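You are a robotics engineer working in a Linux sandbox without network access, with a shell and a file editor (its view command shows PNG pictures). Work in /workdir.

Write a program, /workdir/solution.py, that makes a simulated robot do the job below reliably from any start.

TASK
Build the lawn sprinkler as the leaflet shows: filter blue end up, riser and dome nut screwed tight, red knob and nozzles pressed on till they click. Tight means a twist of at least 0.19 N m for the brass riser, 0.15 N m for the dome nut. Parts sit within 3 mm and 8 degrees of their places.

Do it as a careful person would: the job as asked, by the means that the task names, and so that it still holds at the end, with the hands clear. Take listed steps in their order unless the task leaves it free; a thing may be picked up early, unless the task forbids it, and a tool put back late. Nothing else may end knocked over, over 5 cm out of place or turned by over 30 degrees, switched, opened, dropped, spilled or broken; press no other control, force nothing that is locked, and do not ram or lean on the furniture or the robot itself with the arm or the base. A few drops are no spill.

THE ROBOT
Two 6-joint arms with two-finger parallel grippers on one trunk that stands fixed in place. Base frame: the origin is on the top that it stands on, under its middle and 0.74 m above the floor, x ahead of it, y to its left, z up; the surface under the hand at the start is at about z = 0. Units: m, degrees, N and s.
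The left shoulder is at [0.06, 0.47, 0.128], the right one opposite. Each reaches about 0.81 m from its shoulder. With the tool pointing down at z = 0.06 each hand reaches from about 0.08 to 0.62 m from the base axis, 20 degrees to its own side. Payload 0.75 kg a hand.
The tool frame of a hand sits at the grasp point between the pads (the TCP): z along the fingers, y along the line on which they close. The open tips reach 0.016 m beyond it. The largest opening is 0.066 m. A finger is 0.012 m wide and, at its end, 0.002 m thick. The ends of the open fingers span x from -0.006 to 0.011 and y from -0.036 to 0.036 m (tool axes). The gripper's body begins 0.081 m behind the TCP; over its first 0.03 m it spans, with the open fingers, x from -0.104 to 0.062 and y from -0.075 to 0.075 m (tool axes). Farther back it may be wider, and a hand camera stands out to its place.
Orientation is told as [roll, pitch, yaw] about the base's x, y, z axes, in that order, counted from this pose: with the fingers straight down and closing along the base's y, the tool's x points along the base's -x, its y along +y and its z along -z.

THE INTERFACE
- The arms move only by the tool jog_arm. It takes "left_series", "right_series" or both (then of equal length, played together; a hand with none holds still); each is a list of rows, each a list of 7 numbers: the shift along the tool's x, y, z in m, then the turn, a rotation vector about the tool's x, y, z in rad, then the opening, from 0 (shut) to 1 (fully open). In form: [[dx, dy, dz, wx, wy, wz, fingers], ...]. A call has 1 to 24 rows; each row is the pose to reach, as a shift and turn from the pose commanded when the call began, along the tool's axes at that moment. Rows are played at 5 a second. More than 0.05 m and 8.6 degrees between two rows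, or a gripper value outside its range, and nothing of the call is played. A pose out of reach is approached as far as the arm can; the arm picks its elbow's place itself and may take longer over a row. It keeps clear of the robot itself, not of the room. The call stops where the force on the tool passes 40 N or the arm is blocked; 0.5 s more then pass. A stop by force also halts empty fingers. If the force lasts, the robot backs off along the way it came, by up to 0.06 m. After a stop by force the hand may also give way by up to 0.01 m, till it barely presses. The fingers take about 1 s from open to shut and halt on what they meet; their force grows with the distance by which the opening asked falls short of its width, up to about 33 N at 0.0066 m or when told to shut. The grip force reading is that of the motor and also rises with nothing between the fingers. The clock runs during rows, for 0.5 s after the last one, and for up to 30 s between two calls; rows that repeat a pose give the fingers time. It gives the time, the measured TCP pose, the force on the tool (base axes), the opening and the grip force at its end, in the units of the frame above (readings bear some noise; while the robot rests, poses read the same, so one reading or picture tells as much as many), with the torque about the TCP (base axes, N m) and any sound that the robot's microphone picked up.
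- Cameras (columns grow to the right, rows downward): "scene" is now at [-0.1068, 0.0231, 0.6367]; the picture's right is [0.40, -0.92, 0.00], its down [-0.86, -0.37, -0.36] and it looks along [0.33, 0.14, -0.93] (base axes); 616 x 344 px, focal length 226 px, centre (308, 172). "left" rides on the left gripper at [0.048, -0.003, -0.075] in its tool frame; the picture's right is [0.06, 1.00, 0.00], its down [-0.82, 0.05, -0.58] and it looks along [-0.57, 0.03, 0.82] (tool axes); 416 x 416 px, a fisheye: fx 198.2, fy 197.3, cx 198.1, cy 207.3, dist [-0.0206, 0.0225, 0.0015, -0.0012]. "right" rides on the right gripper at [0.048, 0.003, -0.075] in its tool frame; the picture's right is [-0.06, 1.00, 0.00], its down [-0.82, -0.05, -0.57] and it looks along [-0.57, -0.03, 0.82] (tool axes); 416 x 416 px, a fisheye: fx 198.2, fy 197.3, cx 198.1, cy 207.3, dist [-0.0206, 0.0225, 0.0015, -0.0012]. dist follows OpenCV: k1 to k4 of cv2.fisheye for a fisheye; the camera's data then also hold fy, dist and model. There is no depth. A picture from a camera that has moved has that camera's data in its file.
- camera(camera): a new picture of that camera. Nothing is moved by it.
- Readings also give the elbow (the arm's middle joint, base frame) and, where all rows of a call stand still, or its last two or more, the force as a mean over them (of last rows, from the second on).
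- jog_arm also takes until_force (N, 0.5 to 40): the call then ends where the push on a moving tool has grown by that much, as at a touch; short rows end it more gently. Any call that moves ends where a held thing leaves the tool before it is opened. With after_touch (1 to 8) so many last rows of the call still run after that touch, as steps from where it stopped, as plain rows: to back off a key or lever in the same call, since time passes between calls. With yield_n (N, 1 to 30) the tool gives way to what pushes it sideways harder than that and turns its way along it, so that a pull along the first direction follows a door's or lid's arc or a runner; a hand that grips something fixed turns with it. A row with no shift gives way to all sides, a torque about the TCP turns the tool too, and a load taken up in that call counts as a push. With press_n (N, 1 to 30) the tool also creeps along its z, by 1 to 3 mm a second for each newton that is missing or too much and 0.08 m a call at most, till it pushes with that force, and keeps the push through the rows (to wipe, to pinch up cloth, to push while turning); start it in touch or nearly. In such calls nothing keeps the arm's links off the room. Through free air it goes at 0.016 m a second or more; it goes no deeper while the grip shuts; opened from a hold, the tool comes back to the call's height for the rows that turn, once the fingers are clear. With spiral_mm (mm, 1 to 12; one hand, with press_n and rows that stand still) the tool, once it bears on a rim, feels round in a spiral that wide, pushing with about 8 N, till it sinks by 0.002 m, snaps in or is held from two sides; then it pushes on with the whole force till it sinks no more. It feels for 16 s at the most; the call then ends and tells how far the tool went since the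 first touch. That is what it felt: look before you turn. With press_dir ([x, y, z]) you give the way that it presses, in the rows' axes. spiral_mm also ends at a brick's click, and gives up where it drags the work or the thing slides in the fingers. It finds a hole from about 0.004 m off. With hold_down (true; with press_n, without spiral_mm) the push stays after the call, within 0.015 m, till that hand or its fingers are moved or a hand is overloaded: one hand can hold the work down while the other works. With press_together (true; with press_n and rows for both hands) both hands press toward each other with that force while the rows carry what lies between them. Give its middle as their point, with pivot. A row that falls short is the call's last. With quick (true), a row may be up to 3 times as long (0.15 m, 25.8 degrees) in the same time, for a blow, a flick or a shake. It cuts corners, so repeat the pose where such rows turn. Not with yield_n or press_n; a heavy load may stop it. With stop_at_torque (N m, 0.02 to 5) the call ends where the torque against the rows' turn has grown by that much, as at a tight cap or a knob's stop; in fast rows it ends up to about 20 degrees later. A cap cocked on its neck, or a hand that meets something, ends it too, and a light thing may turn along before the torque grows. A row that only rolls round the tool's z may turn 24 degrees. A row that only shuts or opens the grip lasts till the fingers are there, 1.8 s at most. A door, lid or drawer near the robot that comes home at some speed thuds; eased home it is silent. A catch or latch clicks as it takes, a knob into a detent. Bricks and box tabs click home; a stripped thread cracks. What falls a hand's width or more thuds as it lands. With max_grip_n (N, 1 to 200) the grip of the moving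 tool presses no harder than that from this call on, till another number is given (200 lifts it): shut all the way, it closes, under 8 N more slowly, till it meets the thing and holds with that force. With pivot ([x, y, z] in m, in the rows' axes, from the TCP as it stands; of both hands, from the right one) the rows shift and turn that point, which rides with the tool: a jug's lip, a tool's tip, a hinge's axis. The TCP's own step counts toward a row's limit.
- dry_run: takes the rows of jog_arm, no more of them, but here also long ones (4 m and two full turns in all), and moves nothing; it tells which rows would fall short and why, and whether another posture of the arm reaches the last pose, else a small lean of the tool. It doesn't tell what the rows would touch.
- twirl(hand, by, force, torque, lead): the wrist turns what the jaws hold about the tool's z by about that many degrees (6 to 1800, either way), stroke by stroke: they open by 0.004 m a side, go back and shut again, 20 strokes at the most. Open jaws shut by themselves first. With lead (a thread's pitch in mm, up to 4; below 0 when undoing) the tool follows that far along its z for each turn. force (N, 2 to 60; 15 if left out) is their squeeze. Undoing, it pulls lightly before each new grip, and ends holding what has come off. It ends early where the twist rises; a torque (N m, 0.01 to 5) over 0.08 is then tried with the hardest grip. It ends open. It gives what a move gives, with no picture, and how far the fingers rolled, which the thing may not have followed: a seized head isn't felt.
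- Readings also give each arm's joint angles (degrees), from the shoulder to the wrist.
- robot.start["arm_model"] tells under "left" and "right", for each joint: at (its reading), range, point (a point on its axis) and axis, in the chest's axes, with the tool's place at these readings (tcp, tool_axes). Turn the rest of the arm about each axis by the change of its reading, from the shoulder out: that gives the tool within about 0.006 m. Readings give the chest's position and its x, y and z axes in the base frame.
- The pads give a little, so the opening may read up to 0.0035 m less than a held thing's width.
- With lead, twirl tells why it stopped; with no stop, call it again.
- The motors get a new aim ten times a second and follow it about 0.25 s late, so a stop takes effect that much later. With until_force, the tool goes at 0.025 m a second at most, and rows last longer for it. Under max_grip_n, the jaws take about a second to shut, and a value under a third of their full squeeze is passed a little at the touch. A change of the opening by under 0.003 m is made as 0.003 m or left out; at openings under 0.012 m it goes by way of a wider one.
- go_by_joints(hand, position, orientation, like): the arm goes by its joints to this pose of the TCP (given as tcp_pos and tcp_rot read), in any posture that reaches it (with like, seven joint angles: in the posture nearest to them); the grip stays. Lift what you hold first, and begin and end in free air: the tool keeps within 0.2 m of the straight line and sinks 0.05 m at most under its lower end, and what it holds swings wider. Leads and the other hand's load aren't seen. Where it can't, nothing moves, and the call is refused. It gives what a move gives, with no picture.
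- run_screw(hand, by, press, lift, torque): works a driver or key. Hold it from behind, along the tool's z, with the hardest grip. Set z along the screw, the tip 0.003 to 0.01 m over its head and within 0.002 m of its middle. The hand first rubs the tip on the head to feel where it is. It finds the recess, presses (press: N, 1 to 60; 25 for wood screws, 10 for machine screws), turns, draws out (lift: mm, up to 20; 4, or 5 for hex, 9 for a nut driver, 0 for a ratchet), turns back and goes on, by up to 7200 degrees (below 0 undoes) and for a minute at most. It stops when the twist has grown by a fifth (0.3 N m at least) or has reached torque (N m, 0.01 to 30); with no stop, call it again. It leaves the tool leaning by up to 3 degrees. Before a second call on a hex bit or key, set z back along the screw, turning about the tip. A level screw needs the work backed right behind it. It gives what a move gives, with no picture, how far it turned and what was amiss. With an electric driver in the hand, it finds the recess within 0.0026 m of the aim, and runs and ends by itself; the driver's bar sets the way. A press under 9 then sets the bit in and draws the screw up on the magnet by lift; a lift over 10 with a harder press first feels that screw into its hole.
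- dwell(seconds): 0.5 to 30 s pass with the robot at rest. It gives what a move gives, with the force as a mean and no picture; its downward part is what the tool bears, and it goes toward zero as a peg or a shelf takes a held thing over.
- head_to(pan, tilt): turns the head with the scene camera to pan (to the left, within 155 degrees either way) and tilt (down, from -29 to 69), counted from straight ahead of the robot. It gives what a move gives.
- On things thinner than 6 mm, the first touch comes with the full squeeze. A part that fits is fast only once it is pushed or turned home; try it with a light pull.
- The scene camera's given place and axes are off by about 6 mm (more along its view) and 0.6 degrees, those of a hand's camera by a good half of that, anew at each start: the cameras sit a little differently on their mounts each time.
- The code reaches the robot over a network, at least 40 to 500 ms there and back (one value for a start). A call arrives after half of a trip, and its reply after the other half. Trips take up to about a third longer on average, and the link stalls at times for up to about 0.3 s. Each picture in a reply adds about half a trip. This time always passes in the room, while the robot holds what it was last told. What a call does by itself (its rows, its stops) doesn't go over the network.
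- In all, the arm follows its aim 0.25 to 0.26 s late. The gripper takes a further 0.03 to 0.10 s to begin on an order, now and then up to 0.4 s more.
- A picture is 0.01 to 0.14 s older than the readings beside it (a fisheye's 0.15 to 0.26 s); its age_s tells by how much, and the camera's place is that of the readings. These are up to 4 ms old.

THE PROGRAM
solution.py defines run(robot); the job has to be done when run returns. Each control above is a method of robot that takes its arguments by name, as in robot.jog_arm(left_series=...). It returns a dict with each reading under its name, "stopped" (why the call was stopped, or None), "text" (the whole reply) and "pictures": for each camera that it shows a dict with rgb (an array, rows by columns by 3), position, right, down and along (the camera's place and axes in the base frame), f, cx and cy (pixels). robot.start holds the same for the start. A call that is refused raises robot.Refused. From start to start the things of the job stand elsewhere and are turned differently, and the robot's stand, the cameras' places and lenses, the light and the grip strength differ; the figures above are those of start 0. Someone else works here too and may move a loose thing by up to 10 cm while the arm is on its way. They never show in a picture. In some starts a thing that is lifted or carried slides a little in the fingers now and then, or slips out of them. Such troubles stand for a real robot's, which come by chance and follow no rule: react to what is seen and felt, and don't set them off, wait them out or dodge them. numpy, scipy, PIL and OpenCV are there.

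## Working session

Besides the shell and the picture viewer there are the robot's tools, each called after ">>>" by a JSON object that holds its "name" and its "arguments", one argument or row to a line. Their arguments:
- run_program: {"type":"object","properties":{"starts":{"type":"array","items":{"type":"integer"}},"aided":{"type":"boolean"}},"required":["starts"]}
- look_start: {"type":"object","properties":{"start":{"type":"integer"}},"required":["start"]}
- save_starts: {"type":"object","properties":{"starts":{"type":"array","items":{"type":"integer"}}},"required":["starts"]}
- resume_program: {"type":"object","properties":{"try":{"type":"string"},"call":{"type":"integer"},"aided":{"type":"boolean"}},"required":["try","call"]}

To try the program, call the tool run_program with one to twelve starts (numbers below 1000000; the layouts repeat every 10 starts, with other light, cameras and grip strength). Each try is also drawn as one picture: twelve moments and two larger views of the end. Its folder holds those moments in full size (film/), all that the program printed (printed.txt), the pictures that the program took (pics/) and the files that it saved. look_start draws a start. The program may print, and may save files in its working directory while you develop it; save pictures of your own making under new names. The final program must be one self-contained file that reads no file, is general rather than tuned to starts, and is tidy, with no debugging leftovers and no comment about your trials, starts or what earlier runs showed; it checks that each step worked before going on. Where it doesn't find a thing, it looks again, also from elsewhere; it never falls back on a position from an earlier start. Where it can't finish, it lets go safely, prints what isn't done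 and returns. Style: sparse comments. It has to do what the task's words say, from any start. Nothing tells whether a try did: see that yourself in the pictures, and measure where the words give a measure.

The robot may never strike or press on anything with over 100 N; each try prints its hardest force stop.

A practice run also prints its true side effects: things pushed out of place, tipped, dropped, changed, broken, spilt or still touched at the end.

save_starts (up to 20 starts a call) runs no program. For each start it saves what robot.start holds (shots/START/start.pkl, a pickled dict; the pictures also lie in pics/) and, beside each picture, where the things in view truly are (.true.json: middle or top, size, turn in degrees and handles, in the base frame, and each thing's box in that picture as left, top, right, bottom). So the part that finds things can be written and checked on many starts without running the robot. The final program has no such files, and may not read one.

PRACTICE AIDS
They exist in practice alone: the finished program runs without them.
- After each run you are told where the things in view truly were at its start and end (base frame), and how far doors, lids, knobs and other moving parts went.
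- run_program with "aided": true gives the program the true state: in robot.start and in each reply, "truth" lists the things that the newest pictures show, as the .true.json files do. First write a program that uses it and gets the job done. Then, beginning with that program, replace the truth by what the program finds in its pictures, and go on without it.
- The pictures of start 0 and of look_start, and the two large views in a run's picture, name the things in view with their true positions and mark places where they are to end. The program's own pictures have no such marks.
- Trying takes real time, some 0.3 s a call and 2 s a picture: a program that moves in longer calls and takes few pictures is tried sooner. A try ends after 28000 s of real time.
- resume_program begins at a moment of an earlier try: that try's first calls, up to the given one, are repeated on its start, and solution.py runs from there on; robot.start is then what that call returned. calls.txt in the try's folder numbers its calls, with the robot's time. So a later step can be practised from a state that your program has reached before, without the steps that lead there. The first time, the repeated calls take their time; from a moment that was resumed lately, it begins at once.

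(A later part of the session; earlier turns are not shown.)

```bash
cd /workdir/dev; cat parts.py sight.py
```

```text
# ---------------------------------------------------------------- the things

class Stance:
    """A way of resting on the table, with points that show the thing and points beside it."""

    def __init__(self, solids, colours, pose, period, cell):
        self.pose, self.period, self.cell = pose, period, cell * MM
        extent = max(np.linalg.norm(apply(pose @ s.T, s.centre)[:2]) + s.reach for s in solids) + 0.015
        pitch = self.cell / 3
        line = np.arange(-extent, extent, pitch)
        grid = np.stack(np.meshgrid(line, line, [0.0]), -1).reshape(-1, 3)
        depth, colour, _ = cast([(solids, shifted(pose, -10 * Z))], unit(grid - 10 * Z))
        solid = np.isfinite(depth).reshape(len(line), -1)
        grid[:, 2] = np.where(solid.ravel(), 10 - depth, 0)
        grid[:, 2] = np.maximum(grid[:, 2] - 0.003, 0.7 * grid[:, 2])
        self.marks = []
        for c in colours:
            own = (colour == c).reshape(solid.shape)
            core = cv2.distanceTransform(own.astype(np.uint8), cv2.DIST_L2, 3).ravel() * pitch
            inner = grid[core > min(0.002, 0.6 * core.max())]
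            away = cv2.distanceTransform((~own).astype(np.uint8), cv2.DIST_L2, 3).ravel() * pitch
            outer = grid[(away > 1.3 * self.cell) & (away < 2.6 * self.cell)] * [1, 1, 0] + 0.7 * inner[:, 2].mean() * Z
            self.marks.append((c, scatter(inner, 36), scatter(outer, 36)))
        inner = self.marks[0][1]
        self.core = inner[np.argsort(np.linalg.norm(inner[:, :2], axis=1))[:4]]


def scatter(points, count):
    chosen, far = [0], np.full(len(points), np.inf)
    while len(chosen) < min(count, len(points)):
        far = np.minimum(far, np.linalg.norm(points[:, :2] - points[chosen[-1], :2], axis=1))
        chosen.append(far.argmax())
    return points[chosen]


def lying(radius, middle, droop=0.0):
    return frame(radius * MM * Z, turn(Y, 90 + droop)) @ frame(-middle * MM * Z)


PITCHES = (0, 5, 10, 17, 25, 35, 45, 55, 70, 90, 110, 130)


class Hold:
    """A way of pinching a thing: how far up its axis, how wide it is there, how far the hand may lean from it."""

    def __init__(self, height, width, lean, azimuths=range(0, 360, 10), centred=False):
        self.height, self.width, self.azimuths = height * MM, width * MM, np.array(azimuths, float)
        self.pitches = np.array([sign * p for p in PITCHES if p <= lean for sign in ((1, -1) if p else (1,))], float)
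        self.pinch = np.array([0 if centred else 2.7, 0, 13]) * MM

    def tool(self, pitch, azimuth):
        """The tool's pose in the thing's frame."""
        R, a = grip_axes(azimuth, pitch), np.radians(pitch)
        height = np.maximum(self.height, (1.5 + 3 * np.cos(a) + 5.3 * np.abs(np.sin(a))) * MM * (np.abs(pitch) < 60))
        return frame(height[..., None] * Z - R @ self.pinch, R)

    def level(self, pitch):
        """The same, on the side that is up when the thing lies."""
        return self.tool(pitch, 180.0 * (pitch < 0))


class EndHold(Hold):
    """Pinching a lying thing from end to end; the sign of the pitch tells which way round."""

    def __init__(self, length):
        super().__init__(length / 2, length, 0)
        self.pitches = np.array([1.0, -1.0])

    def tool(self, pitch, azimuth):
        R = about('z', azimuth) @ about('x', 90 * pitch) @ about('y', 90)
        return frame(self.height * Z - R @ self.pinch, R)

    def level(self, pitch):
        return self.tool(pitch, 0.0)


class Kind:
    """A sort of thing. Its frame has z along its axis, from the lower end; sizes are in mm.

    `bulk` lists cylinders (x, y, z, radius, half height) that fill it. It is fitted in the first of its `holds`
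    and moved about in the others."""

    def __init__(self, name, solids, colours, rests, bulk, holds=(None,), squeeze=200, cell=3.0, faint=0.45):
        self.name, self.solids, self.colours, self.rests, self.cell = name, solids, colours, rests, cell
        self.bulk, self.final, self.holds, self.squeeze = np.array(bulk, float) * MM, holds[0], holds[1:], squeeze
        self.faint, self.period = faint, next(period for pose, period in rests if pose[2, 2] > 0.9)
        self.middle = Z * ((self.bulk[:, 2] + self.bulk[:, 4]).max() / 2)

    @cached_property
    def stances(self):
        return [Stance(self.solids, self.colours, pose, period, self.cell) for pose, period in self.rests]


def prism(radius, z0, z1, sides):
    return [radius * heading(360 * (k + 0.5) / sides) + z * Z for k in range(sides) for z in (z0, z1)]


def box(xs, ys, zs):
    return [(x, y, z) for x in xs for y in ys for z in zs]


UPRIGHT = (np.eye(4), 0)
STEM = np.array([62.3, 0, 0])
BARBS = [68 * heading(a) for a in (0, 120, 240)]

FOOT = Kind('foot', [
    Lathe([(0, 0, GREEN), (85, 0, GREEN), (85, 6.2, GREEN), (21, 24, GREEN), (21, 34, GREEN), (10.6, 34, GREEN),
           (10.6, 45.5, BRASS), (7.05, 45.5, DARK), (7.05, 20, DARK), (0, 20, DARK)]),
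    Lathe([(10, 15, GREEN), (10, 95.6, ORANGE), (12.8, 95.6, ORANGE), (12.8, 104, ORANGE), (7.8, 104, ORANGE),
           (7.8, 127, ORANGE), (0, 127, ORANGE)], (0, 0, 16.8), X),
    Lathe([(11, 10, GREEN), (11, 34.4, GREEN), (2.9, 34.4, GREEN), (2.9, 39, BRASS), (2.9, 44, BRASS), (0, 44, BRASS)], STEM)],
    (GREEN, ORANGE), [(np.eye(4), 360)],
    [(0, 0, 4, 85, 4), (0, 0, 8, 76, 6), (0, 0, 10, 55, 10), (0, 0, 17, 34, 8), (0, 0, 30, 21, 4), (0, 0, 40, 11, 6),
     (62, 0, 28, 11, 6.5), (62, 0, 39, 3, 5)] + [(x, 0, 17, 13, 13) for x in (40, 80, 98, 116)],
    [Hold(41, 21, 45)], cell=7)
KNOB = Kind('red knob', [Lathe([(0, 0, RED), (15, 0, RED), (15, 14.5, RED), (13.6, 16, RED), (0, 16, RED)])],
            (RED,), [UPRIGHT, (lying(15, 8), 360)], [(0, 0, 8, 15, 8)], [Hold(7.5, 30, 25), Hold(7.5, 30, 135), EndHold(16)], cell=4)
FILTER = Kind('filter', [Lathe([(0, 0, GREY), (5, 0, GREY), (6.2, 3, GREY), (6.2, 24, BLUE), (6.4, 24, BLUE),
                                (6.4, 36, BLUE), (0, 36, BLUE)])],
              (BLUE,), [UPRIGHT, (lying(6.4, 30), 360)], [(0, 0, z, 6.4, 4.5) for z in (4.5, 13.5, 22.5, 31.5)],
              [Hold(31.5, 13, 25), Hold(30.5, 13, 135), EndHold(36)], squeeze=14)
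RISER = Kind('riser', [
    Block(prism(18.25, 0, 25.8, 6), BRASS),
    Lathe([(15.7, 25, BRASS), (15.7, 28.7, BRASS), (8.4, 34.7, BRASS), (8.4, 58, BRASS), (12.8, 58, BRASS),
           (12.8, 59.8, BRASS), (4.63, 59.8, BRASS), (4.63, 104, BRASS), (3.7, 104, BRASS), (3.7, 112, BRASS),
           (2.7, 113, BRASS), (0, 113, BRASS)])],
    (BRASS,), [(lying(14.1, 45, 6), 360), (np.eye(4), 60)],
    [(0, 0, 7, 17, 7), (0, 0, 22, 17, 8), (0, 0, 37, 8.5, 7), (0, 0, 51, 8.5, 7), (0, 0, 59, 12, 2)]
    + [(0, 0, z, 4.3, 5) for z in (67, 77, 87, 97, 108)],
    [Hold(22.5, 32, 0, range(30, 360, 60), True), Hold(18, 36, 135, range(0, 360, 30))], cell=4)
BUSH = Kind('bush', [Lathe([(5.2, 0, WHITE), (12, 0, WHITE), (12, 8, WHITE), (5.2, 8, WHITE), (5.2, 0, WHITE)])],
            (WHITE,), [(frame(14 * MM * Z), 0), UPRIGHT, (lying(12, 4), 180)], [(0, 0, 4, 12, 4)],
            [Hold(4.8, 24, 20), Hold(4.8, 24, 135)], faint=0.12)
ROTOR = Kind('rotor', [Lathe([(0, 0, BRASS), (16, 0, BRASS), (16, 28, BRASS), (4.6, 28, DARK), (4.6, 1, DARK),
                              (0, 1, DARK)])]
             + [Lathe([(3.55, 10, BRASS), (3.55, 64, BRASS)], (0, 0, 5.8), b) for b in BARBS]
             + [Lathe([(0, 5, BRASS), (3.6, 5, BRASS), (3.6, 20, BRASS), (7.9, 20, BRASS), (7.9, 23.8, BRASS),
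                       (3.05, 23.8, BRASS), (3.05, 31.6, BRASS), (0, 31.6, BRASS)], b) for b in BARBS],
             (BRASS,), [(np.eye(4), 120)],
             [(0, 0, 14, 16, 14)] + [(*(f * b[:2]), z, r, h) for b in BARBS for f, z, r, h in (
                 (0.35, 6, 6, 3.5), (0.55, 6, 6, 3.5), (0.75, 6, 6, 3.5), (1, 13, 8, 11), (1, 28, 3, 4))],
             [Hold(19, 32, 25), Hold(19, 32, 45)], cell=4)
NUT = Kind('dome nut', [Lathe([(0, 0, BRASS), (14.2, 0, BRASS), (14.2, 11.7, BRASS), (11.2, 18, BRASS),
                               (7, 21.5, BRASS), (0, 23, BRASS)])],
           (BRASS,), [UPRIGHT, (lying(14.2, 9), 360)], [(0, 0, 7, 14.2, 7), (0, 0, 18, 11, 5)],
           [Hold(6.5, 28.4, 0, centred=True), Hold(6.5, 28.4, 135)], cell=4)
NOZZLE = Kind('nozzle', [Lathe([(0, 0, ORANGE), (7.9, 0, ORANGE), (7.9, 15, ORANGE), (4.8, 21, ORANGE),
                                (0, 21, ORANGE)])],
              (ORANGE,), [(lying(8, 10), 360), UPRIGHT], [(0, 0, 5, 8, 5), (0, 0, 15.5, 8, 5.5)],
              [Hold(8.5, 16, 25), Hold(8.5, 16, 135), EndHold(21)])
POSTS = [np.array([x, 0, 14]) for x in (2, 51.5)]
BOARD = Kind('board', [Block(box((-75, 75), (-22, 22), (0, 6)), WOOD), Block(box((-75, -31), (-22, 22), (0, 20)), WOOD)]
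             + [Lathe([(0, 0, WHITE), (12, 0, WHITE), (12, 8, WHITE), (0, 8, WHITE)], p) for p in POSTS],
             (WOOD, WHITE), [(np.eye(4), 360)],
             [(x, y, 3, 13, 3) for x in range(-20, 70, 21) for y in (-11, 11)]
             + [(x, y, 10, 13, 10) for x in (-64, -42) for y in (-11, 11)] + [(p[0], 0, 10, 9, 7) for p in POSTS], cell=4)

# The leaflet leans on a stand that faces its own x; the ellipses are its green drawings.
EASEL = np.array([[0.098, 0.0], [-0.058, 0.268], [-0.098, 0.0]])
EASEL_HALF = 0.211
DRAWINGS = np.array([[-159, 222, 38, 19], [-72, 201, 28, 13], [45, 200, 40, 13], [144, 201, 22, 11],
                     [-57, 114, 20, 9], [-159, 27, 18, 9], [-34, 31, 28, 13], [114, 50, 30, 33]]) * MM
LEAFLET = [Block([(x / MM, y / MM, z / MM) for x, z in EASEL for y in (-EASEL_HALF, EASEL_HALF)], WHITE, False)]


def fingers(gap):
    h = gap / MM / 2
    blades = [[(x, s * (h + y), 16) for x in (-1.6, 8.2) for y in (0.2, 1.8)]
              + [(x, s * (h + y), -14) for x in (-12, 14.4) for y in (3.1, 15)] for s in (1, -1)]
    roots = [[(x, s * (h + y), -13.9) for x in (-12, 14.4) for y in (3.1, 15)]
             + [(x, s * (h + y), -55) for x in (-27, 28) for y in (5, 32)] for s in (1, -1)]
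    return [Block(b, DARK) for b in blades] + [Block(b, DARK, False) for b in roots]


# ---------------------------------------------------------------- finding and measuring

def spread_out(points, spots):
    """Points of a thing for each of many (x, y, heading) places."""
    a = np.radians(spots[:, 2:])
    c, s = np.cos(a), np.sin(a)
    return np.stack([spots[:, :1] + c * points[:, 0] - s * points[:, 1],
                     spots[:, 1:2] + s * points[:, 0] + c * points[:, 1], points[:, 2] + 0 * a], -1)


def tint(views, points, colour, past_dark=True):
    """Mean score of a colour over each row of points, and the share of them that was in sight."""
    total = seen = share = 0
    for view in views:
        P = apply(inv(view.pose), points)
        px = view.project(P)
        weight = view.inside(px) * (P[..., 2] > 0.01) * view.sample(view.free, px)
        score = view.sample(view.colour[..., colour], px)
        if past_dark:
            weight = weight * np.maximum(score, 1 - view.sample(view.colour[..., DARK], px))
        total, seen = total + (weight * score).sum(-1), seen + weight.sum(-1)
        share = np.maximum(share, weight.mean(-1))
    return total / np.maximum(seen, 1e-6), share


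def likeness(views, marks, spots):
    total = 0
    for k, (colour, inner, outer) in enumerate(marks):
        inside, share = tint(views, spread_out(inner, spots), colour)
        outside = tint(views, spread_out(outer, spots), colour)[0]
        total = total + (inside - outside) * ramp(share, 0.15, 0.8) * (0.25 if k else 1)
    return total / (0.75 + 0.25 * len(marks))


def climb(score, spot, steps, rounds=4):
    moves = np.array(np.meshgrid(*[(0, -1, 1) if s else (0,) for s in steps])).reshape(3, -1).T * steps
    for _ in range(rounds):
        values = score(spot + moves)
        spot, moves = spot + moves[values.argmax()], moves * 0.62
    return values.max(), spot


def place_of(spot):
    return frame([spot[0], spot[1], 0], turn(Z, spot[2]))


def scan(views, kind, centre, radius, allowed=None, count=4):
    """Likely poses of a kind of thing on the table around a point, as (score, pose), best first."""
    found = []
    for stance in kind.stances:
        line = np.arange(-radius, radius, stance.cell)
        spots = np.stack(np.meshgrid(centre[0] + line, centre[1] + line, [0.0]), -1).reshape(-1, 3)
        spots = spots[np.linalg.norm(spots[:, :2] - centre[:2], axis=1) <= radius]
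        hint = tint(views, spread_out(stance.core, spots), stance.marks[0][0], False)[0]
        spots = spots[np.argsort(-hint)[:min(1500, (hint > 0.15).sum())]]
        if allowed and len(spots):
            spots = spots[allowed(spots * [1, 1, 0])]
        if not len(spots):
            continue
        step = 15 if kind.bulk[:, 3].max() + np.ptp(kind.bulk[:, :3]) > 0.05 else 30
        spots = np.vstack([spots + [0, 0, a] for a in np.arange(0, max(stance.period, 1), step)])
        score = partial(likeness, views, stance.marks)
        values = score(spots)
        for _ in range(count):
            k = values.argmax()
            if values[k] < 0.1:
                break
            value, spot = climb(score, spots[k], np.array([stance.cell, stance.cell, step * bool(stance.period)]) / 2)
            found.append((value, place_of(spot) @ stance.pose))
            values[np.linalg.norm(spots[:, :2] - spots[k, :2], axis=1) < 0.015] = 0
    return sorted(found, key=lambda f: -f[0])


def find_leaflet(view):
    """Score and pose of the leaflet, found by its green drawings."""
    a = np.radians(np.arange(0, 360, 45))

    def rings(grow, add):
        u = DRAWINGS[:, :1] + (DRAWINGS[:, 2:3] * grow + add) * np.cos(a)
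        v = DRAWINGS[:, 1:2] + (DRAWINGS[:, 3:] * grow + add) * np.sin(a)
        return np.stack([0.095 - v * 0.5, u, v * 0.866], -1).reshape(-1, 3)

    inner, outer = rings(0.6, 0), rings(1, 0.012)
    score = partial(likeness, [view], [(GREEN, inner, outer)])
    spots, yaws = [np.zeros((0, 3))], np.arange(0, 360, 4.0)
    _, _, stats, middles = cv2.connectedComponentsWithStats((view.colour[..., GREEN] > 0.5).astype(np.uint8))
    blobs = [k for k in np.argsort(-stats[:, 4])[1:16] if stats[k, 4] > 8]
    for ray in view.rays(middles[blobs]) @ view.pose[:3, :3].T:
        for mark in inner.reshape(-1, len(a), 3).mean(1)[[0, 2, 6, 7]]:
            if ray[2] < -0.2:
                p = view.pose[:3, 3] + ray * (mark[2] - view.pose[2, 3]) / ray[2]
                spots.append(np.column_stack([(p - about('z', yaws) @ mark)[:, :2], yaws]))
    spots = np.vstack(spots)
    facing = ((view.pose[:2, 3] - spots[:, :2]) * heading(spots[:, 2])[:2].T).sum(1) > -0.35
    spots = spots[facing & (np.linalg.norm(spots[:, :2] - [0.15, 0], axis=1) < 0.75)]
    if not len(spots):
        return 0.0, None
    value, spot = max((climb(score, s, np.array([0.008, 0.008, 2]), 6) for s in spots[np.argsort(-score(spots))[:8]]),
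                      key=lambda f: f[0])
    return value, place_of(spot)


Fit = namedtuple('Fit', 'pose quality count information')


def fit(views, solids, pose, spread, axes=np.eye(3), pivot=(0, 0, 0), reaches=(6, 3, 2, 2), span=1.0):
    """Moves a model till its outline lies on the pictures' edges.

    `spread` tells how far it may be off along and about `axes`, in mm and degrees.
    Only what lies within `span` of the pivot counts."""
    centre = apply(pose, pivot)
    prior = 1 / np.maximum(np.r_[np.array(spread[:3]) * MM, np.radians(spread[3:])], 1e-6) ** 2
    x, now = np.zeros(6), pose
    for reach in reaches:
        J, offset, match = [], [], []
        for view in views:
            P, px, normal, colour = outline(view, [(solids, inv(view.pose) @ now)] + view.clutter, 0)
            near = np.linalg.norm(apply(view.pose, P) - apply(now, pivot), axis=1) < span
            P, px, normal, colour = P[near], px[near], normal[near], colour[:, near]
            if len(P):
                o, m = find_edges(view, px, normal, colour, reach)
                g = np.stack([((view.project(P + 1e-5 * e) - px) * normal).sum(1) / 1e-5
                              for e in axes.T @ view.pose[:3, :3]], 1)
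                lever = (apply(view.pose, P) - apply(now, pivot)) @ axes
                J.append(np.hstack([g, np.cross(lever, g)]))
                offset.append(o)
                match.append(m)
        if sum(map(len, J)) < 6:
            return Fit(pose, 0.0, 0, np.zeros((6, 6)))
        J, offset, match = np.vstack(J), np.concatenate(offset), np.concatenate(match)
        trust = ramp(match, 0.08, 0.4) * min(1, 40 * len(views) / len(J)) / 0.35 ** 2
        step = np.zeros(6)
        for k in range(8):
            weight = trust / (1 + ((J @ step - offset) / max(0.45, reach / (1.5 + k))) ** 2)
            H = J.T @ (J * weight[:, None])
            step = np.linalg.solve(H + np.diag(prior), J.T @ (weight * offset) - prior * x)
        x = x + step
        R = Rot.from_rotvec(axes @ x[3:]).as_matrix()
        now = frame(centre + axes @ x[:3] + R @ (pose[:3, 3] - centre), R @ pose[:3, :3])
    good = (match > 0.1) / (1 + ((J @ step - offset) / 1.0) ** 4)
    return Fit(now, float(good.mean()), len(J), H)


def showing(view, solids, pose, colour):
    """How well the picture has a colour where a model's visible faces have it."""
    T = inv(view.pose) @ pose
    corners = view.project(np.vstack([apply(T @ s.T, s.contour(inv(T @ s.T)[:3, 3], 0.02)[0]) for s in solids]))
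    low, high = np.clip(corners.min(0), 0, view.size - 1), np.clip(corners.max(0), 0, view.size - 1)
    px = np.stack(np.meshgrid(*[np.arange(a, b, max(0.5, (b - a) / 120)) for a, b in zip(low, high)]), -1).reshape(-1, 2)
    px = px[view.inside(px)]
    _, colours, owner = cast([(solids, T)] + view.clutter, view.rays(px))
    px = px[(owner == 0) & (colours == colour)]
    return float(view.sample(view.colour[..., colour], px).mean()) if len(px) > 4 else 0.0
```

```bash
cd /workdir/dev; cat kin.py arm.py
```

```text
# ---------------------------------------------------------------- the arm's kinematics

LIMITS = np.array([[-62, 74], [-98, 66], [24, 168], [-124, 124], [16, 119], [-166, 166]], float)
LINKS = np.array([[0, 0, 0], [0, 0, 0], [0.05955, 0, 0.3], [0, 0, 0.2], [0, 0, 0.1], [0, 0, 0.105]])
TOOL = 0.0948


def about(axis, degrees):
    a = np.radians(degrees)
    i, j, k = (2, 0, 1) if axis == 'y' else (0, 1, 2)
    R = np.zeros(np.shape(a) + (3, 3))
    R[..., i, i] = R[..., j, j] = np.cos(a)
    R[..., j, i], R[..., i, j], R[..., k, k] = np.sin(a), -np.sin(a), 1
    return R


class Chain:
    def __init__(self, shoulder, sense):
        self.shoulder, self.sense = np.array(shoulder, float), sense

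    def links(self, q):
        """Origins and axes of the six links, for one posture or for many."""
        q = np.asarray(q, float)
        p, R, points, axes = self.shoulder + np.zeros(q.shape[:-1] + (3,)), np.eye(3), [], []
        for j, kind in enumerate('zyyzyz'):
            p = p + R @ LINKS[j]
            R = R @ about(kind, q[..., j] * (1 if kind == 'y' else self.sense))
            points.append(p)
            axes.append(R)
        return points, axes

    def joints(self, q):
        """Points and axes of the six joints, and the tool's pose."""
        points, R = self.links(q)
        axes = [r[:, 1] if kind == 'y' else r[:, 2] * self.sense for r, kind in zip(R, 'zyyzyz')]
        return np.array(points), np.array(axes), frame(points[5] + R[5][:, 2] * TOOL, R[5])

    def fk(self, q):
        points, R = self.links(q)
        return frame(points[5] + R[5][..., 2] * TOOL, R[5])

    def jacobian(self, q, point=None):
        points, axes, T = self.joints(q)
        return np.vstack([np.cross(axes, (T[:3, 3] if point is None else point) - points).T, axes.T])

    def ik(self, T):
        """Joint angles for one pose or for many; not a number where it is out of reach."""
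        w = T[..., :3, 3] - T[..., :3, 2] * (TOOL + LINKS[5, 2]) - self.shoulder
        upper, fore = np.linalg.norm(LINKS[2]), LINKS[3, 2] + LINKS[4, 2]
        kink = np.arctan2(LINKS[2, 0], LINKS[2, 2])
        c = ((w * w).sum(-1) - upper ** 2 - fore ** 2) / (2 * upper * fore)
        bend, swing = np.arccos(np.clip(c, -1, 1)), np.arctan2(w[..., 1], w[..., 0])
        lift = (np.arctan2(np.hypot(w[..., 0], w[..., 1]), w[..., 2])
                - np.arctan2(fore * np.sin(bend), upper + fore * c) - kink)
        forearm = about('z', np.degrees(swing)) @ about('y', np.degrees(lift + bend + kink))
        W = np.swapaxes(forearm, -1, -2) @ T[..., :3, :3]
        q = np.stack([swing * self.sense, lift, bend + kink, np.arctan2(W[..., 1, 2], W[..., 0, 2]) * self.sense,
                      np.arccos(np.clip(W[..., 2, 2], -1, 1)),
                      np.arctan2(W[..., 2, 1], -W[..., 2, 0]) * self.sense], -1)
        return np.where(np.abs(c)[..., None] < 1, np.degrees(q), np.nan)


def leeway(q):
    """Degrees left to the nearest joint limit."""
    return np.nan_to_num(np.minimum(q - LIMITS[:, 0], LIMITS[:, 1] - q).min(-1), nan=-99)


def read_pose(reading, hand):
    return frame(reading[hand + '_tcp_pos'],
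                 Rot.from_euler('xyz', reading[hand + '_tcp_rot'], degrees=True).as_matrix() @ DOWN)


def read_joints(reading, hand):
    return np.delete(np.array(reading[hand + '_joint angles'], float), 2)


def grip_axes(azimuth, pitch=0.0):
    """Tool axes: the camera looks toward `azimuth`, and `pitch` swings the fingers that way."""
    return about('z', azimuth) @ about('y', -pitch) @ DOWN


# ---------------------------------------------------------------- moving an arm

JAW = 0.066
STIFFNESS = np.array([1.25, 4.4, 4.0, 0.5, 1.7, 0.18])  # N m for each degree that a joint trails


class Trouble(Exception):
    """Something went wrong that a new attempt may mend."""


class Halt(Trouble):
    """A move ended before its last row."""


class Link:
    """The robot, its latest readings and the clicks heard so far."""

    def __init__(self, robot):
        self.robot, self.reading, self.clicks = robot, robot.start, 0

    def call(self, name, **arguments):
        try:
            self.reading = getattr(self.robot, name)(**arguments)
        except self.robot.Refused as refusal:
            raise Trouble(f'{name} was refused: {refusal}') from None
        self.clicks += any(sound in self.reading['text'] for sound in ('click', 'snap'))
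        return self.reading

    def picture(self, camera):
        return View(self.robot.camera(camera=camera)['pictures'][camera])


class Arm:
    """Postures and poses are the true ones, but for `read`, `goal` and `aim`, which are the motors'."""

    def __init__(self, link, hand):
        side = 1 if hand == 'left' else -1
        self.link, self.hand = link, hand
        self.stated = Chain([0.06, 0.47 * side, 0.128], -side)
        self.chain, self.offset = self.stated, np.zeros(6)
        self.mount = inv(self.stated.fk(self.read)) @ View(link.reading['pictures'][hand]).pose
        self.opening, self.load, self.grasp, self.held = 1.0, None, None, None
        self.aim = self.slack = None

    @property
    def read(self):
        """The joint readings, sharpened by those of the tool's pose."""
        q = read_joints(self.link.reading, self.hand)
        weight = np.repeat([15.0, 1.0], 3)
        J = self.stated.jacobian(q) * weight[:, None]
        miss = difference(read_pose(self.link.reading, self.hand), self.stated.fk(q)) * weight
        return q + np.degrees(np.linalg.solve(J.T @ J + np.eye(6), J.T @ miss))

    @property
    def q(self):
        return self.read + self.offset

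    @property
    def pose(self):
        return self.chain.fk(self.q)

    @property
    def gap(self):
        return self.link.reading[self.hand + '_finger_gap']

    @property
    def torque(self):
        """What the last joint exerts, clockwise as seen from behind the hand."""
        return -float(np.dot(self.link.reading[self.hand + '_moment'], read_pose(self.link.reading, self.hand)[:3, 2]))

    def lag(self, q):
        """How far each joint trails its aim for its weight, and how far either way for its friction."""
        points, axes, T = self.stated.joints(q)
        elbow, wrist, tip = ((np.cross(p - points, -Z) * axes).sum(1) for p in (points[2], points[4], T[:3, 3]))
        sag = [0, -1.1 * elbow[1] - 1.3 * wrist[1] - 0.7 * tip[1], 0.05 - 1.9 * wrist[2] - 0.3 * tip[2],
               -2.7 * tip[3], -1.8 * tip[4], 0]
        drag = [0.22, 0.15 + 1.15 * abs(wrist[1]), 0.18 + 0.9 * abs(wrist[2]), 0.15, 0.1 + 1.1 * abs(tip[4]), 0.3]
        return np.array(sag), np.array(drag)

    def sync(self):
        """Makes the commanded pose known, at the start and after a stop."""
        self.slack = np.zeros(6)
        self.aim = self.read + self.lag(self.read)[0]
        T = self.stated.fk(self.aim)
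        self.link.call('go_by_joints', hand=self.hand, position=T[:3, 3].tolist(),
                       orientation=Rot.from_matrix(T[:3, :3] @ DOWN).as_euler('xyz', degrees=True).tolist(),
                       like=np.insert(self.aim, 2, 0).tolist())

    def rows(self, aims):
        D = inv(self.stated.fk(self.aim)) @ self.stated.fk(aims)
        rows = np.column_stack([D[:, :3, 3], rotvec(D[:, :3, :3]), np.full(len(D), self.opening)])
        return {self.hand + '_series': rows.tolist()}

    def play(self, aims, **options):
        for k in range(0, len(aims), 24):
            part = np.array(aims[k:k + 24])
            reply = self.link.call('jog_arm', **self.rows(part), **options)
            self.aim = part[-1]
            if reply['stopped'] or 'as far as the arm can' in reply['text']:
                self.sync()
                raise Halt(f'the {self.hand} arm was held up: {reply["stopped"] or "out of reach"}')

    def drive(self, postures, push=np.zeros(3), rest=2):
        """Goes through postures, a row each; `push` is a force to exert at the end."""
        aims, last = [], self.read
        for goal in np.array(postures) - self.offset:
            sag, drag = self.lag(goal)
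            self.slack = np.clip(self.slack + 4 * (goal - last), -drag, drag)
            aims.append(goal + sag + self.slack)
            last = goal
        aims[-1] = aims[-1] + self.chain.jacobian(postures[-1])[:3].T @ push / STIFFNESS
        self.play(aims + aims[-1:] * rest)

    def nudge(self, shift):
        """A small shift with no turn commanded, which the motors follow best."""
        drag = 0.8 * self.lag(self.read)[1]
        gain = np.degrees(np.linalg.inv(self.stated.jacobian(self.aim))[:, :3])
        effect = np.radians(self.chain.jacobian(self.q)[:3])
        slack, step = np.clip(self.slack, -drag, drag), shift
        for _ in range(40):
            moved = slack + gain @ step - np.clip(slack + gain @ step, -drag, drag)
            step = step + 0.7 * (shift - effect @ moved)
        aim = self.stated.ik(shifted(self.stated.fk(self.aim), step))
        if leeway(aim) < -3:
            raise Trouble(f'the {self.hand} arm cannot reach')
        self.slack = np.clip(slack + aim - self.aim, -drag, drag)
        self.play([aim] * 2)

    def follow(self, path, pace=0.04):
        """Follows a densely sampled path, by at most `pace` a row, easing in and out."""
        T = self.chain.fk(path)
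        d = difference(T[1:], T[:-1])
        effort = np.maximum.reduce([np.linalg.norm(d[:, :3], axis=1) / pace, np.linalg.norm(d[:, 3:], axis=1) / 0.12,
                                    np.abs(np.diff(path, axis=0)).max(1) / 10])
        run = np.r_[0, np.cumsum(effort + 1e-9)]
        steps = np.cumsum(np.r_[0.6, np.ones(int(run[-1])), 0.4]) if run[-1] > 0.6 else np.ones(1)
        self.drive(np.column_stack([np.interp(steps / steps[-1] * run[-1], run, v) for v in path.T]))

    def line(self, start, end, count=12):
        d = difference(end, start) * np.linspace(0, 1, count)[:, None]
        return self.chain.ik(frame(start[:3, 3] + d[:, :3], Rot.from_rotvec(d[:, 3:]).as_matrix() @ start[:3, :3]))

    def glide(self, pose, pace=0.012):
        path = self.line(self.pose, pose)
        if leeway(path).min() < -2.5:
            raise Trouble(f'the {self.hand} arm cannot reach')
        self.follow(path, pace)

    def centre(self, point, tip, axes=(1, 1, 0)):
        """Shifts along the given axes till the point `tip` of the tool is at `point`."""
        for _ in range(5):
            miss = (point - apply(self.pose, tip)) * axes
            self.link.robot.note(tag='creep', miss=miss, strain=-1)
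            if np.linalg.norm(miss / [0.6, 0.6, 1.2]) < MM:
                return
            self.nudge(0.7 * miss)

    def feel(self, force):
        """Bears down on a rim and feels round for the hole."""
        down = self.stated.jacobian(self.read)[:3] @ np.linalg.solve(self.chain.jacobian(self.q), np.r_[-Z, 0, 0, 0])
        self.link.call('jog_arm', **self.rows([self.aim] * 3), press_n=force, spiral_mm=3,
                       press_dir=(unit(down) @ self.stated.fk(self.aim)[:3, :3]).tolist())
        show(self, 'foot')
        self.sync()

    def close_in(self, pose, tip, way=-Z, patience=3 * MM):
        """Creeps along `way` till the point `tip` of the tool is where `pose` has it, or till it is held up.

        Returns the distance that is left."""
        def miss():
            return apply(pose, tip) - apply(self.pose, tip)

        strain = 0.0
        while miss() @ way > 0.4 * MM and strain < patience:
            before = miss()
            left = before @ way
            stride = min(left + 0.2 * MM, np.clip(left / 4, 1.2 * MM, 3 * MM))
            self.nudge((0.6 if strain < MM else 0.2) * (before - left * way) + stride * way)
            short = stride - (left - miss() @ way)
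            strain = strain + min(short, stride) if short > stride / 2 else max(0.0, 0.7 * strain + short)
            self.link.robot.note(tag='creep', miss=miss(), strain=strain)
        return miss() @ way

    def push(self, force):
        self.drive([self.q], -force * Z, 3)

    def roll(self, degrees, pace, rest=0, **options):
        """Turns the hand about its own axis, clockwise as seen from behind."""
        steps = np.linspace(0, degrees, int(abs(degrees) / pace) + 2)[1:]
        aims = self.aim + np.r_[steps, [degrees] * rest][:, None] * self.chain.sense * np.eye(6)[5]
        for part in np.array_split(aims, int(abs(degrees) / 150) + 1):
            self.play(part, **options)

    def grip(self, gap, **options):
        self.opening = float(np.clip(gap / JAW, 0, 1))
        self.play([self.aim] * 2, **options)

    def look(self):
        """A picture from the hand, with the camera where it truly is."""
        view = self.link.picture(self.hand)
        view.pose = self.pose @ self.mount
        view.clutter = [(fingers(self.gap), inv(self.mount))]
        view.hide(fingers(self.gap), self.pose)
        return view
```

```bash
cd /workdir/dev; cat room.py gauge.py
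```

```text
# ---------------------------------------------------------------- keeping clear

# Balls (x, y, z, radius) that fill a finger, the hand, the upper arm and the forearm.
FINGER = np.array([(-0.5, 1.5, 12.5, 3), (5.5, 1.5, 12.5, 3), (-2.5, 4, 4, 4), (7, 4, 4, 4), (-6, 8, -8, 6),
                   (8, 8, -8, 6), (-10, 13, -25, 11), (11, 13, -25, 11), (-15, 17, -48, 17), (15, 17, -48, 17),
                   (-12, 14, -70, 16), (12, 14, -70, 16)]) * MM
HAND = np.array([(x, y, -95, 20) for x in (-14, 14) for y in (-58, -29, 0, 29, 58)]
                + [(48, 0, -81, 18), (-50, 0, -112, 25), (-82, 0, -108, 30), (0, 0, -128, 39), (0, 0, -165, 36),
                   (0, 0, -200, 39)]) * MM
UPPER = np.array([(0, 0, 80, 30), (0, 0, 130, 24), (0, 0, 170, 24), (0, 0, 210, 24), (5, 0, 250, 28),
                  (20, 0, 295, 38), (60, 0, 300, 38)]) * MM
FORE = np.array([(0, 0, z, r + 3) for z, r in ((45, 32), (90, 22), (130, 22), (170, 26), (210, 30), (255, 32))]) * MM
# Upright cylinders (x, y, radius, top): the mast's foot and the arms' bases.
BASES = np.array([(0, 0, 0.055, 0.05)] + [(x, y, r, top) for y in (-0.47, 0.47) for x, r, top in (
    (0.06, 0.113, 0.085), (0.06, 0.06, 0.17), (-0.06, 0.09, 0.055))])


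class Thing:
    def __init__(self, kind, pose):
        self.kind, self.pose, self.base = kind, pose, None

    @property
    def middle(self):
        return apply(self.pose, self.kind.middle)

    @property
    def upright(self):
        return bool(self.pose[2, 2] > 0.9)

    def posts(self):
        """Upright cylinders that cover it."""
        bulk, c = self.kind.bulk, abs(self.pose[2, 2])
        p, s = apply(self.pose, bulk[:, :3]), np.sqrt(max(0.0, 1 - c * c))
        return np.column_stack([p[:, :2], np.hypot(bulk[:, 3], bulk[:, 4] * s), p[:, 2] + bulk[:, 4] * c + bulk[:, 3] * s])


def body(arm, Q, gap, loaded=True):
    """Centres of the arm's balls for each posture, and their radii; the upper arm's come last."""
    jaw = FINGER + [0, gap / 2, 0, 0]
    hand = [jaw, jaw * [1, -1, 1, 1], HAND]
    if loaded and arm.load:
        bulk = arm.load.kind.bulk
        hand.append(np.column_stack([apply(arm.grasp, bulk[:, :3]), np.hypot(bulk[:, 3], bulk[:, 4])]))
    points, R = arm.chain.links(np.atleast_2d(Q))
    groups = [(np.vstack(hand) + [0, 0, TOOL, 0], 5), (FORE, 2), (UPPER, 1)]
    return (np.concatenate([points[j][:, None] + b[:, :3] @ np.swapaxes(R[j], 1, 2) for b, j in groups], 1),
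            np.concatenate([b[:, 3] for b, _ in groups]))


def corner(a, b):
    return np.hypot(np.maximum(a, 0), np.maximum(b, 0)) + np.minimum(np.maximum(a, b), 0)


def from_posts(P, posts):
    across = np.hypot(P[..., :1] - posts[:, 0], P[..., 1:2] - posts[:, 1]) - posts[:, 2]
    return corner(across, P[..., 2:] - posts[:, 3]).min(-1)


def from_balls(P, centres, radii):
    return (np.linalg.norm(P[..., None, :] - centres, axis=-1) - radii).min(-1)


class Room:
    def __init__(self, arms):
        self.arms, self.things, self.leaflet = arms, [], None
        self.random = np.random.default_rng(0)

    def move(self, thing, pose):
        """Notes a new pose of a thing and of all that it carries."""
        for other in self.things:
            if other.base is thing:
                self.move(other, pose @ inv(thing.pose) @ other.pose)
        thing.pose = pose

    def distance(self, P, without=()):
        """From points to the nearest thing on the table, the leaflet or the robot's stand."""
        d = np.minimum.reduce([from_posts(P, BASES), np.hypot(P[..., 0] + 0.28 * P[..., 2], P[..., 1]) - 0.03,
                               self.from_leaflet(P), np.maximum(0.76 - np.abs(P[..., 1]), P[..., 2] - 0.25)])
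        for thing in self.things:
            if thing not in without and all(thing is not arm.load for arm in self.arms):
                posts = thing.posts()
                low, high = (posts[:, :2] - posts[:, 2:3]).min(0), (posts[:, :2] + posts[:, 2:3]).max(0)
                near = np.all((P > np.r_[low - 0.09, -1]) & (P < np.r_[high, posts[:, 3].max()] + 0.09), -1)
                d[near] = np.minimum(d[near], from_posts(P[near], posts))
        return d

    def from_leaflet(self, P):
        if self.leaflet is None:
            return np.ones(P.shape[:-1])
        p = apply(inv(self.leaflet), P)
        faces = [(p[..., ::2] - a) @ unit([b[1] - a[1], a[0] - b[0]]) for a, b in zip(EASEL, EASEL[1:])]
        return corner(np.maximum.reduce(faces + [p[..., 2] - EASEL[1, 1]]), np.abs(p[..., 1]) - EASEL_HALF) - 0.006

    def clearance(self, arm, Q, gap=None, handling=None):
        """The least room that is left around the arm in each posture.

        With `handling`, that thing is no obstacle, nor is the other arm, which will make way."""
        P, r = body(arm, Q, max(arm.opening * JAW, arm.gap) if gap is None else gap, not handling)
        n = len(UPPER)
        d = np.hstack([np.minimum(self.distance(P[:, :-n], [handling]), P[:, :-n, 2] + 0.003), self.from_leaflet(P[:, -n:])])
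        if not handling:
            other = self.arms[arm is self.arms[0]]
            centres, radii = body(other, other.q, JAW)
            d = np.minimum(d, from_balls(P, centres[0], radii + 0.02))
        hand = slice(0, -n - len(FORE))
        d[:, hand] = np.minimum(d[:, hand], from_balls(P[:, hand], P[:, None, -n:], r[-n:] + 0.005))
        return (d - r).min(1)

    def route(self, arm, goal, margin=0.025):
        """A clear path to a posture, as low and as short as may be."""
        start = arm.q
        ends = self.clearance(arm, [start, goal])

        def raised(q, t):
            return q + t * np.r_[0, min(q[1], -15) - q[1], 65 - q[2], 0, 0, 0]

        def tried(corners, margin):
            path = np.vstack([np.linspace(a, b, int(np.abs(b - a).max() / 2.5) + 2)
                              for a, b in zip(corners, corners[1:])])
            tips = arm.chain.fk(path)[:, :3, 3]
            needed = np.minimum.reduce([np.full(len(path), margin)] + [
                room - 0.003 + 0.15 * np.linalg.norm(tips - tip, axis=1) for room, tip in zip(ends, tips[[0, -1]])])
            for part in (slice(2, None, 5), slice(None)):
                if len(path[part]) and (self.clearance(arm, path[part]) < needed[part]).any():
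                    return None
            return path

        plans = [[start, goal]] + [[start, raised(start, t), raised(goal, t), goal] for t in (0.08, 0.16, 0.3, 0.5, 0.75, 1)]
        for k in range(400):
            noise = self.random.normal(size=(2, 6)) * [1, 1, 1, 2, 2, 3] * (2 + k / 15)
            plans.append([start] + [np.clip(raised(q, self.random.uniform()) + e, *LIMITS.T)
                                    for q, e in zip((start, goal), noise)] + [goal])
        for corners in plans:
            path = tried(corners, margin)
            if path is not None:
                return path
        raise Trouble(f'no clear way for the {arm.hand} arm')

    def go(self, arm, goal, margin=0.025):
        arm.follow(self.route(arm, goal, margin))

    def viewpoints(self, arm, point, span, lean, floor, offset=-0.15):
        """Clear postures in which the hand's camera sees a point, with the hand at least `floor` up."""
        n, rng = 3000, self.random
        R = (Rot.from_rotvec(heading(rng.uniform(0, 360, n)).T * rng.uniform(0, lean, (n, 1))).as_matrix()
             @ about('z', rng.uniform(0, 360, n)) @ DOWN)
        ahead = unit(rng.normal([offset, 0, 1], [0.06, 0.08, 0], (n, 3))) * rng.uniform(*span, (n, 1))
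        Q = arm.chain.ik(frame(point - (R @ (arm.mount[:3, 3] + ahead)[..., None])[..., 0], R))
        Q = Q[(leeway(Q) > 4) & (np.abs(Q[:, 3]) < 80)][:250]
        if not len(Q):
            return Q
        return Q[(self.clearance(arm, Q, JAW) > 0.4 * floor) & (body(arm, Q, JAW)[0][..., 2].min(1) > floor)]

    def hand_over(self, arm):
        """Gets the other arm out of this one's way."""
        self.park(self.arms[arm is self.arms[0]])

    def park(self, arm):
        """Lifts an arm out of the other's way and out of the scene camera's view."""
        postures = np.array([[waist, -25, 75, 0, 100, 0] for waist in (-25, -45, 0)], float)
        goal = postures[np.argmax(np.minimum(self.clearance(arm, postures), 0.05))]
        if np.abs(arm.q - goal).max() > 8:
            self.go(arm, goal)


# ---------------------------------------------------------------- calibration

class Gauge:
    """Learns an arm's joint offsets, its camera's mount and its base's place from pictures of the foot."""

    PRIOR = np.r_[1, 1, 1, 3.5, 2, 2, [0.006] * 3, [0.007] * 3, 0.004, 0.004, 0.001, 0.1, 0.1, 30]
    FLOOR = np.diag(np.repeat([0.2 * MM, 0.0015], 3) ** 2)

    def __init__(self, arm, foot):
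        self.arm, self.foot, self.nominal = arm, foot, arm.mount
        self.x, self.covariance = np.zeros(18), np.diag(self.PRIOR ** 2)
        self.origin, self.feet, self.tips = foot.pose, [], []

    def model(self, x):
        return (Chain(self.arm.stated.shoulder + x[12:15], self.arm.stated.sense), self.nominal @ twist(x[6:12]),
                self.origin @ place_of(x[15:]))

    def predict(self, x, readings):
        chain, mount, foot = self.model(x)
        return inv(chain.fk(readings + x[:6]) @ mount) @ foot

    def sighting(self, view, found):
        covariance = np.linalg.inv(found.information + np.eye(6)) + self.FLOOR
        return inv(view.pose) @ found.pose, np.linalg.cholesky(np.linalg.inv(covariance)).T

    def add(self, view):
        arm, axes = self.arm, view.pose[:3, :3]
        bare = copy(view)
        bare.clutter = []
        found = fit([bare], fingers(arm.gap), arm.pose, (6, 6, 6, 1, 1, 1), axes,
                    reaches=(5, 3, 2) if self.tips else (24, 14, 8, 4, 2, 2))
        if found.quality > 0.5:
            self.tips.append(self.sighting(view, found))
        found = sight_foot(view, self.foot.pose, axes)
        if found:
            moved = np.linalg.norm(found.pose[:2, 3] - self.foot.pose[:2, 3]) > (0.015 if len(self.feet) > 2 else 0.05)
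            if moved or not self.feet:
                self.feet, self.x[15:] = [], 0
                self.origin = place_of([*found.pose[:2, 3], bearing(found.pose[:3, 0])])
            self.feet.append((arm.read, *self.sighting(view, found)))
        self.solve()

    def residuals(self, u):
        x, out = u * self.PRIOR, [u]
        if self.feet:
            readings, seen, weight = map(np.array, zip(*self.feet))
            out.append((weight @ difference(self.predict(x, readings), seen)[..., None]).ravel())
        if self.tips:
            seen, weight = map(np.array, zip(*self.tips))
            out.append((weight @ difference(inv(self.model(x)[1]), seen)[..., None]).ravel())
        return np.concatenate(out)

    def solve(self):
        while True:
            solution = least_squares(self.residuals, self.x / self.PRIOR, loss='soft_l1', f_scale=2.0)
            misfits = np.linalg.norm(solution.fun[18:].reshape(-1, 6), axis=1)
            if misfits.max(initial=0) < 10:
                break
            worst = misfits.argmax()
            self.feet.pop(worst) if worst < len(self.feet) else self.tips.pop(worst - len(self.feet))
        self.x, self.misfit = solution.x * self.PRIOR, np.sqrt(np.mean(solution.fun ** 2))
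        self.covariance = np.linalg.inv(solution.jac.T @ solution.jac) * np.outer(self.PRIOR, self.PRIOR)
        self.arm.chain, self.arm.mount, self.foot.pose = self.model(self.x)
        self.arm.offset = self.x[:6]

    def run(self, room):
        """Takes pictures of the foot till the arm is known. Returns where this arm sees the foot."""
        for k in range(30):
            if len(self.feet) >= 10 and len(self.tips) >= 4:
                return self.foot.pose
            self.arm.opening = (1, 0.6)[k % 2]
            with suppress(Trouble):
                room.go(self.arm, self.next_view(room))
                self.add(self.arm.look())
        raise Trouble(f'the {self.arm.hand} camera did not see the foot well enough')

    def next_view(self, room):
        """The clear posture whose picture will tell the most."""
        arm = self.arm
        Q = room.viewpoints(arm, self.foot.middle, (0.17, 0.34), 1.0, 0.125 if len(self.feet) < 2 else 0.075, -0.2)
        if not len(Q):
            raise Trouble(f'the {arm.hand} hand has no view of the foot')
        readings, steps = Q - arm.offset, self.PRIOR * 1e-4
        seen = self.predict(self.x, readings)
        J = np.stack([difference(self.predict(self.x + d, readings), seen) for d in np.diag(steps)], -1) / steps
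        J /= (np.linalg.norm(seen[:, :3, 3], axis=1)[:, None] * np.repeat([0.002, 0.015], 3))[..., None]
        gain = np.linalg.slogdet(np.eye(6) + J @ self.covariance @ np.swapaxes(J, 1, 2))[1]
        return Q[np.argmax(gain - np.abs(Q - arm.q).max(1) / 300)]


def reconcile(arms, feet):
    """Turns each arm about its waist till both see the foot in one place, and returns that place."""
    def turned(swings):
        return [frame(a.chain.shoulder) @ frame(R=about('z', s)) @ frame(-a.chain.shoulder) @ foot
                for a, s, foot in zip(arms, swings, feet)]

    def residuals(swings):
        return np.r_[swings, difference(*turned(swings))[[0, 1, 5]] / [0.002, 0.002, 0.012]]

    solution = least_squares(residuals, np.zeros(2))
    if np.linalg.norm(solution.fun) > 6:
        return feet[-1]
    feet = turned(solution.x)
    middle = (feet[0][:3, 3] + feet[1][:3, 3]) / 2
    for arm, swing, foot in zip(arms, solution.x, feet):
        arm.offset = arm.offset + np.eye(6)[0] * swing * arm.chain.sense
        arm.chain = Chain(arm.chain.shoulder + middle - foot[:3, 3], arm.chain.sense)
    return frame(middle, feet[0][:3, :3])


def sight_foot(view, near, axes):
    """The foot's free pose in one picture, from a rough guess."""
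    for _, pose in scan([view], FOOT, near[:3, 3], 0.16, count=2):
        for guess in (frame(pose[:3, 3], near[:3, :3]), pose):
            found = fit([view], FOOT.solids, guess, (25, 25, 25, 6, 6, 8), axes, reaches=(12, 8, 5, 3, 2, 2))
            if found.quality > 0.6 and min(showing(view, FOOT.solids, found.pose, c) for c in (GREEN, ORANGE)) > 0.55:
                return found
    return None
```

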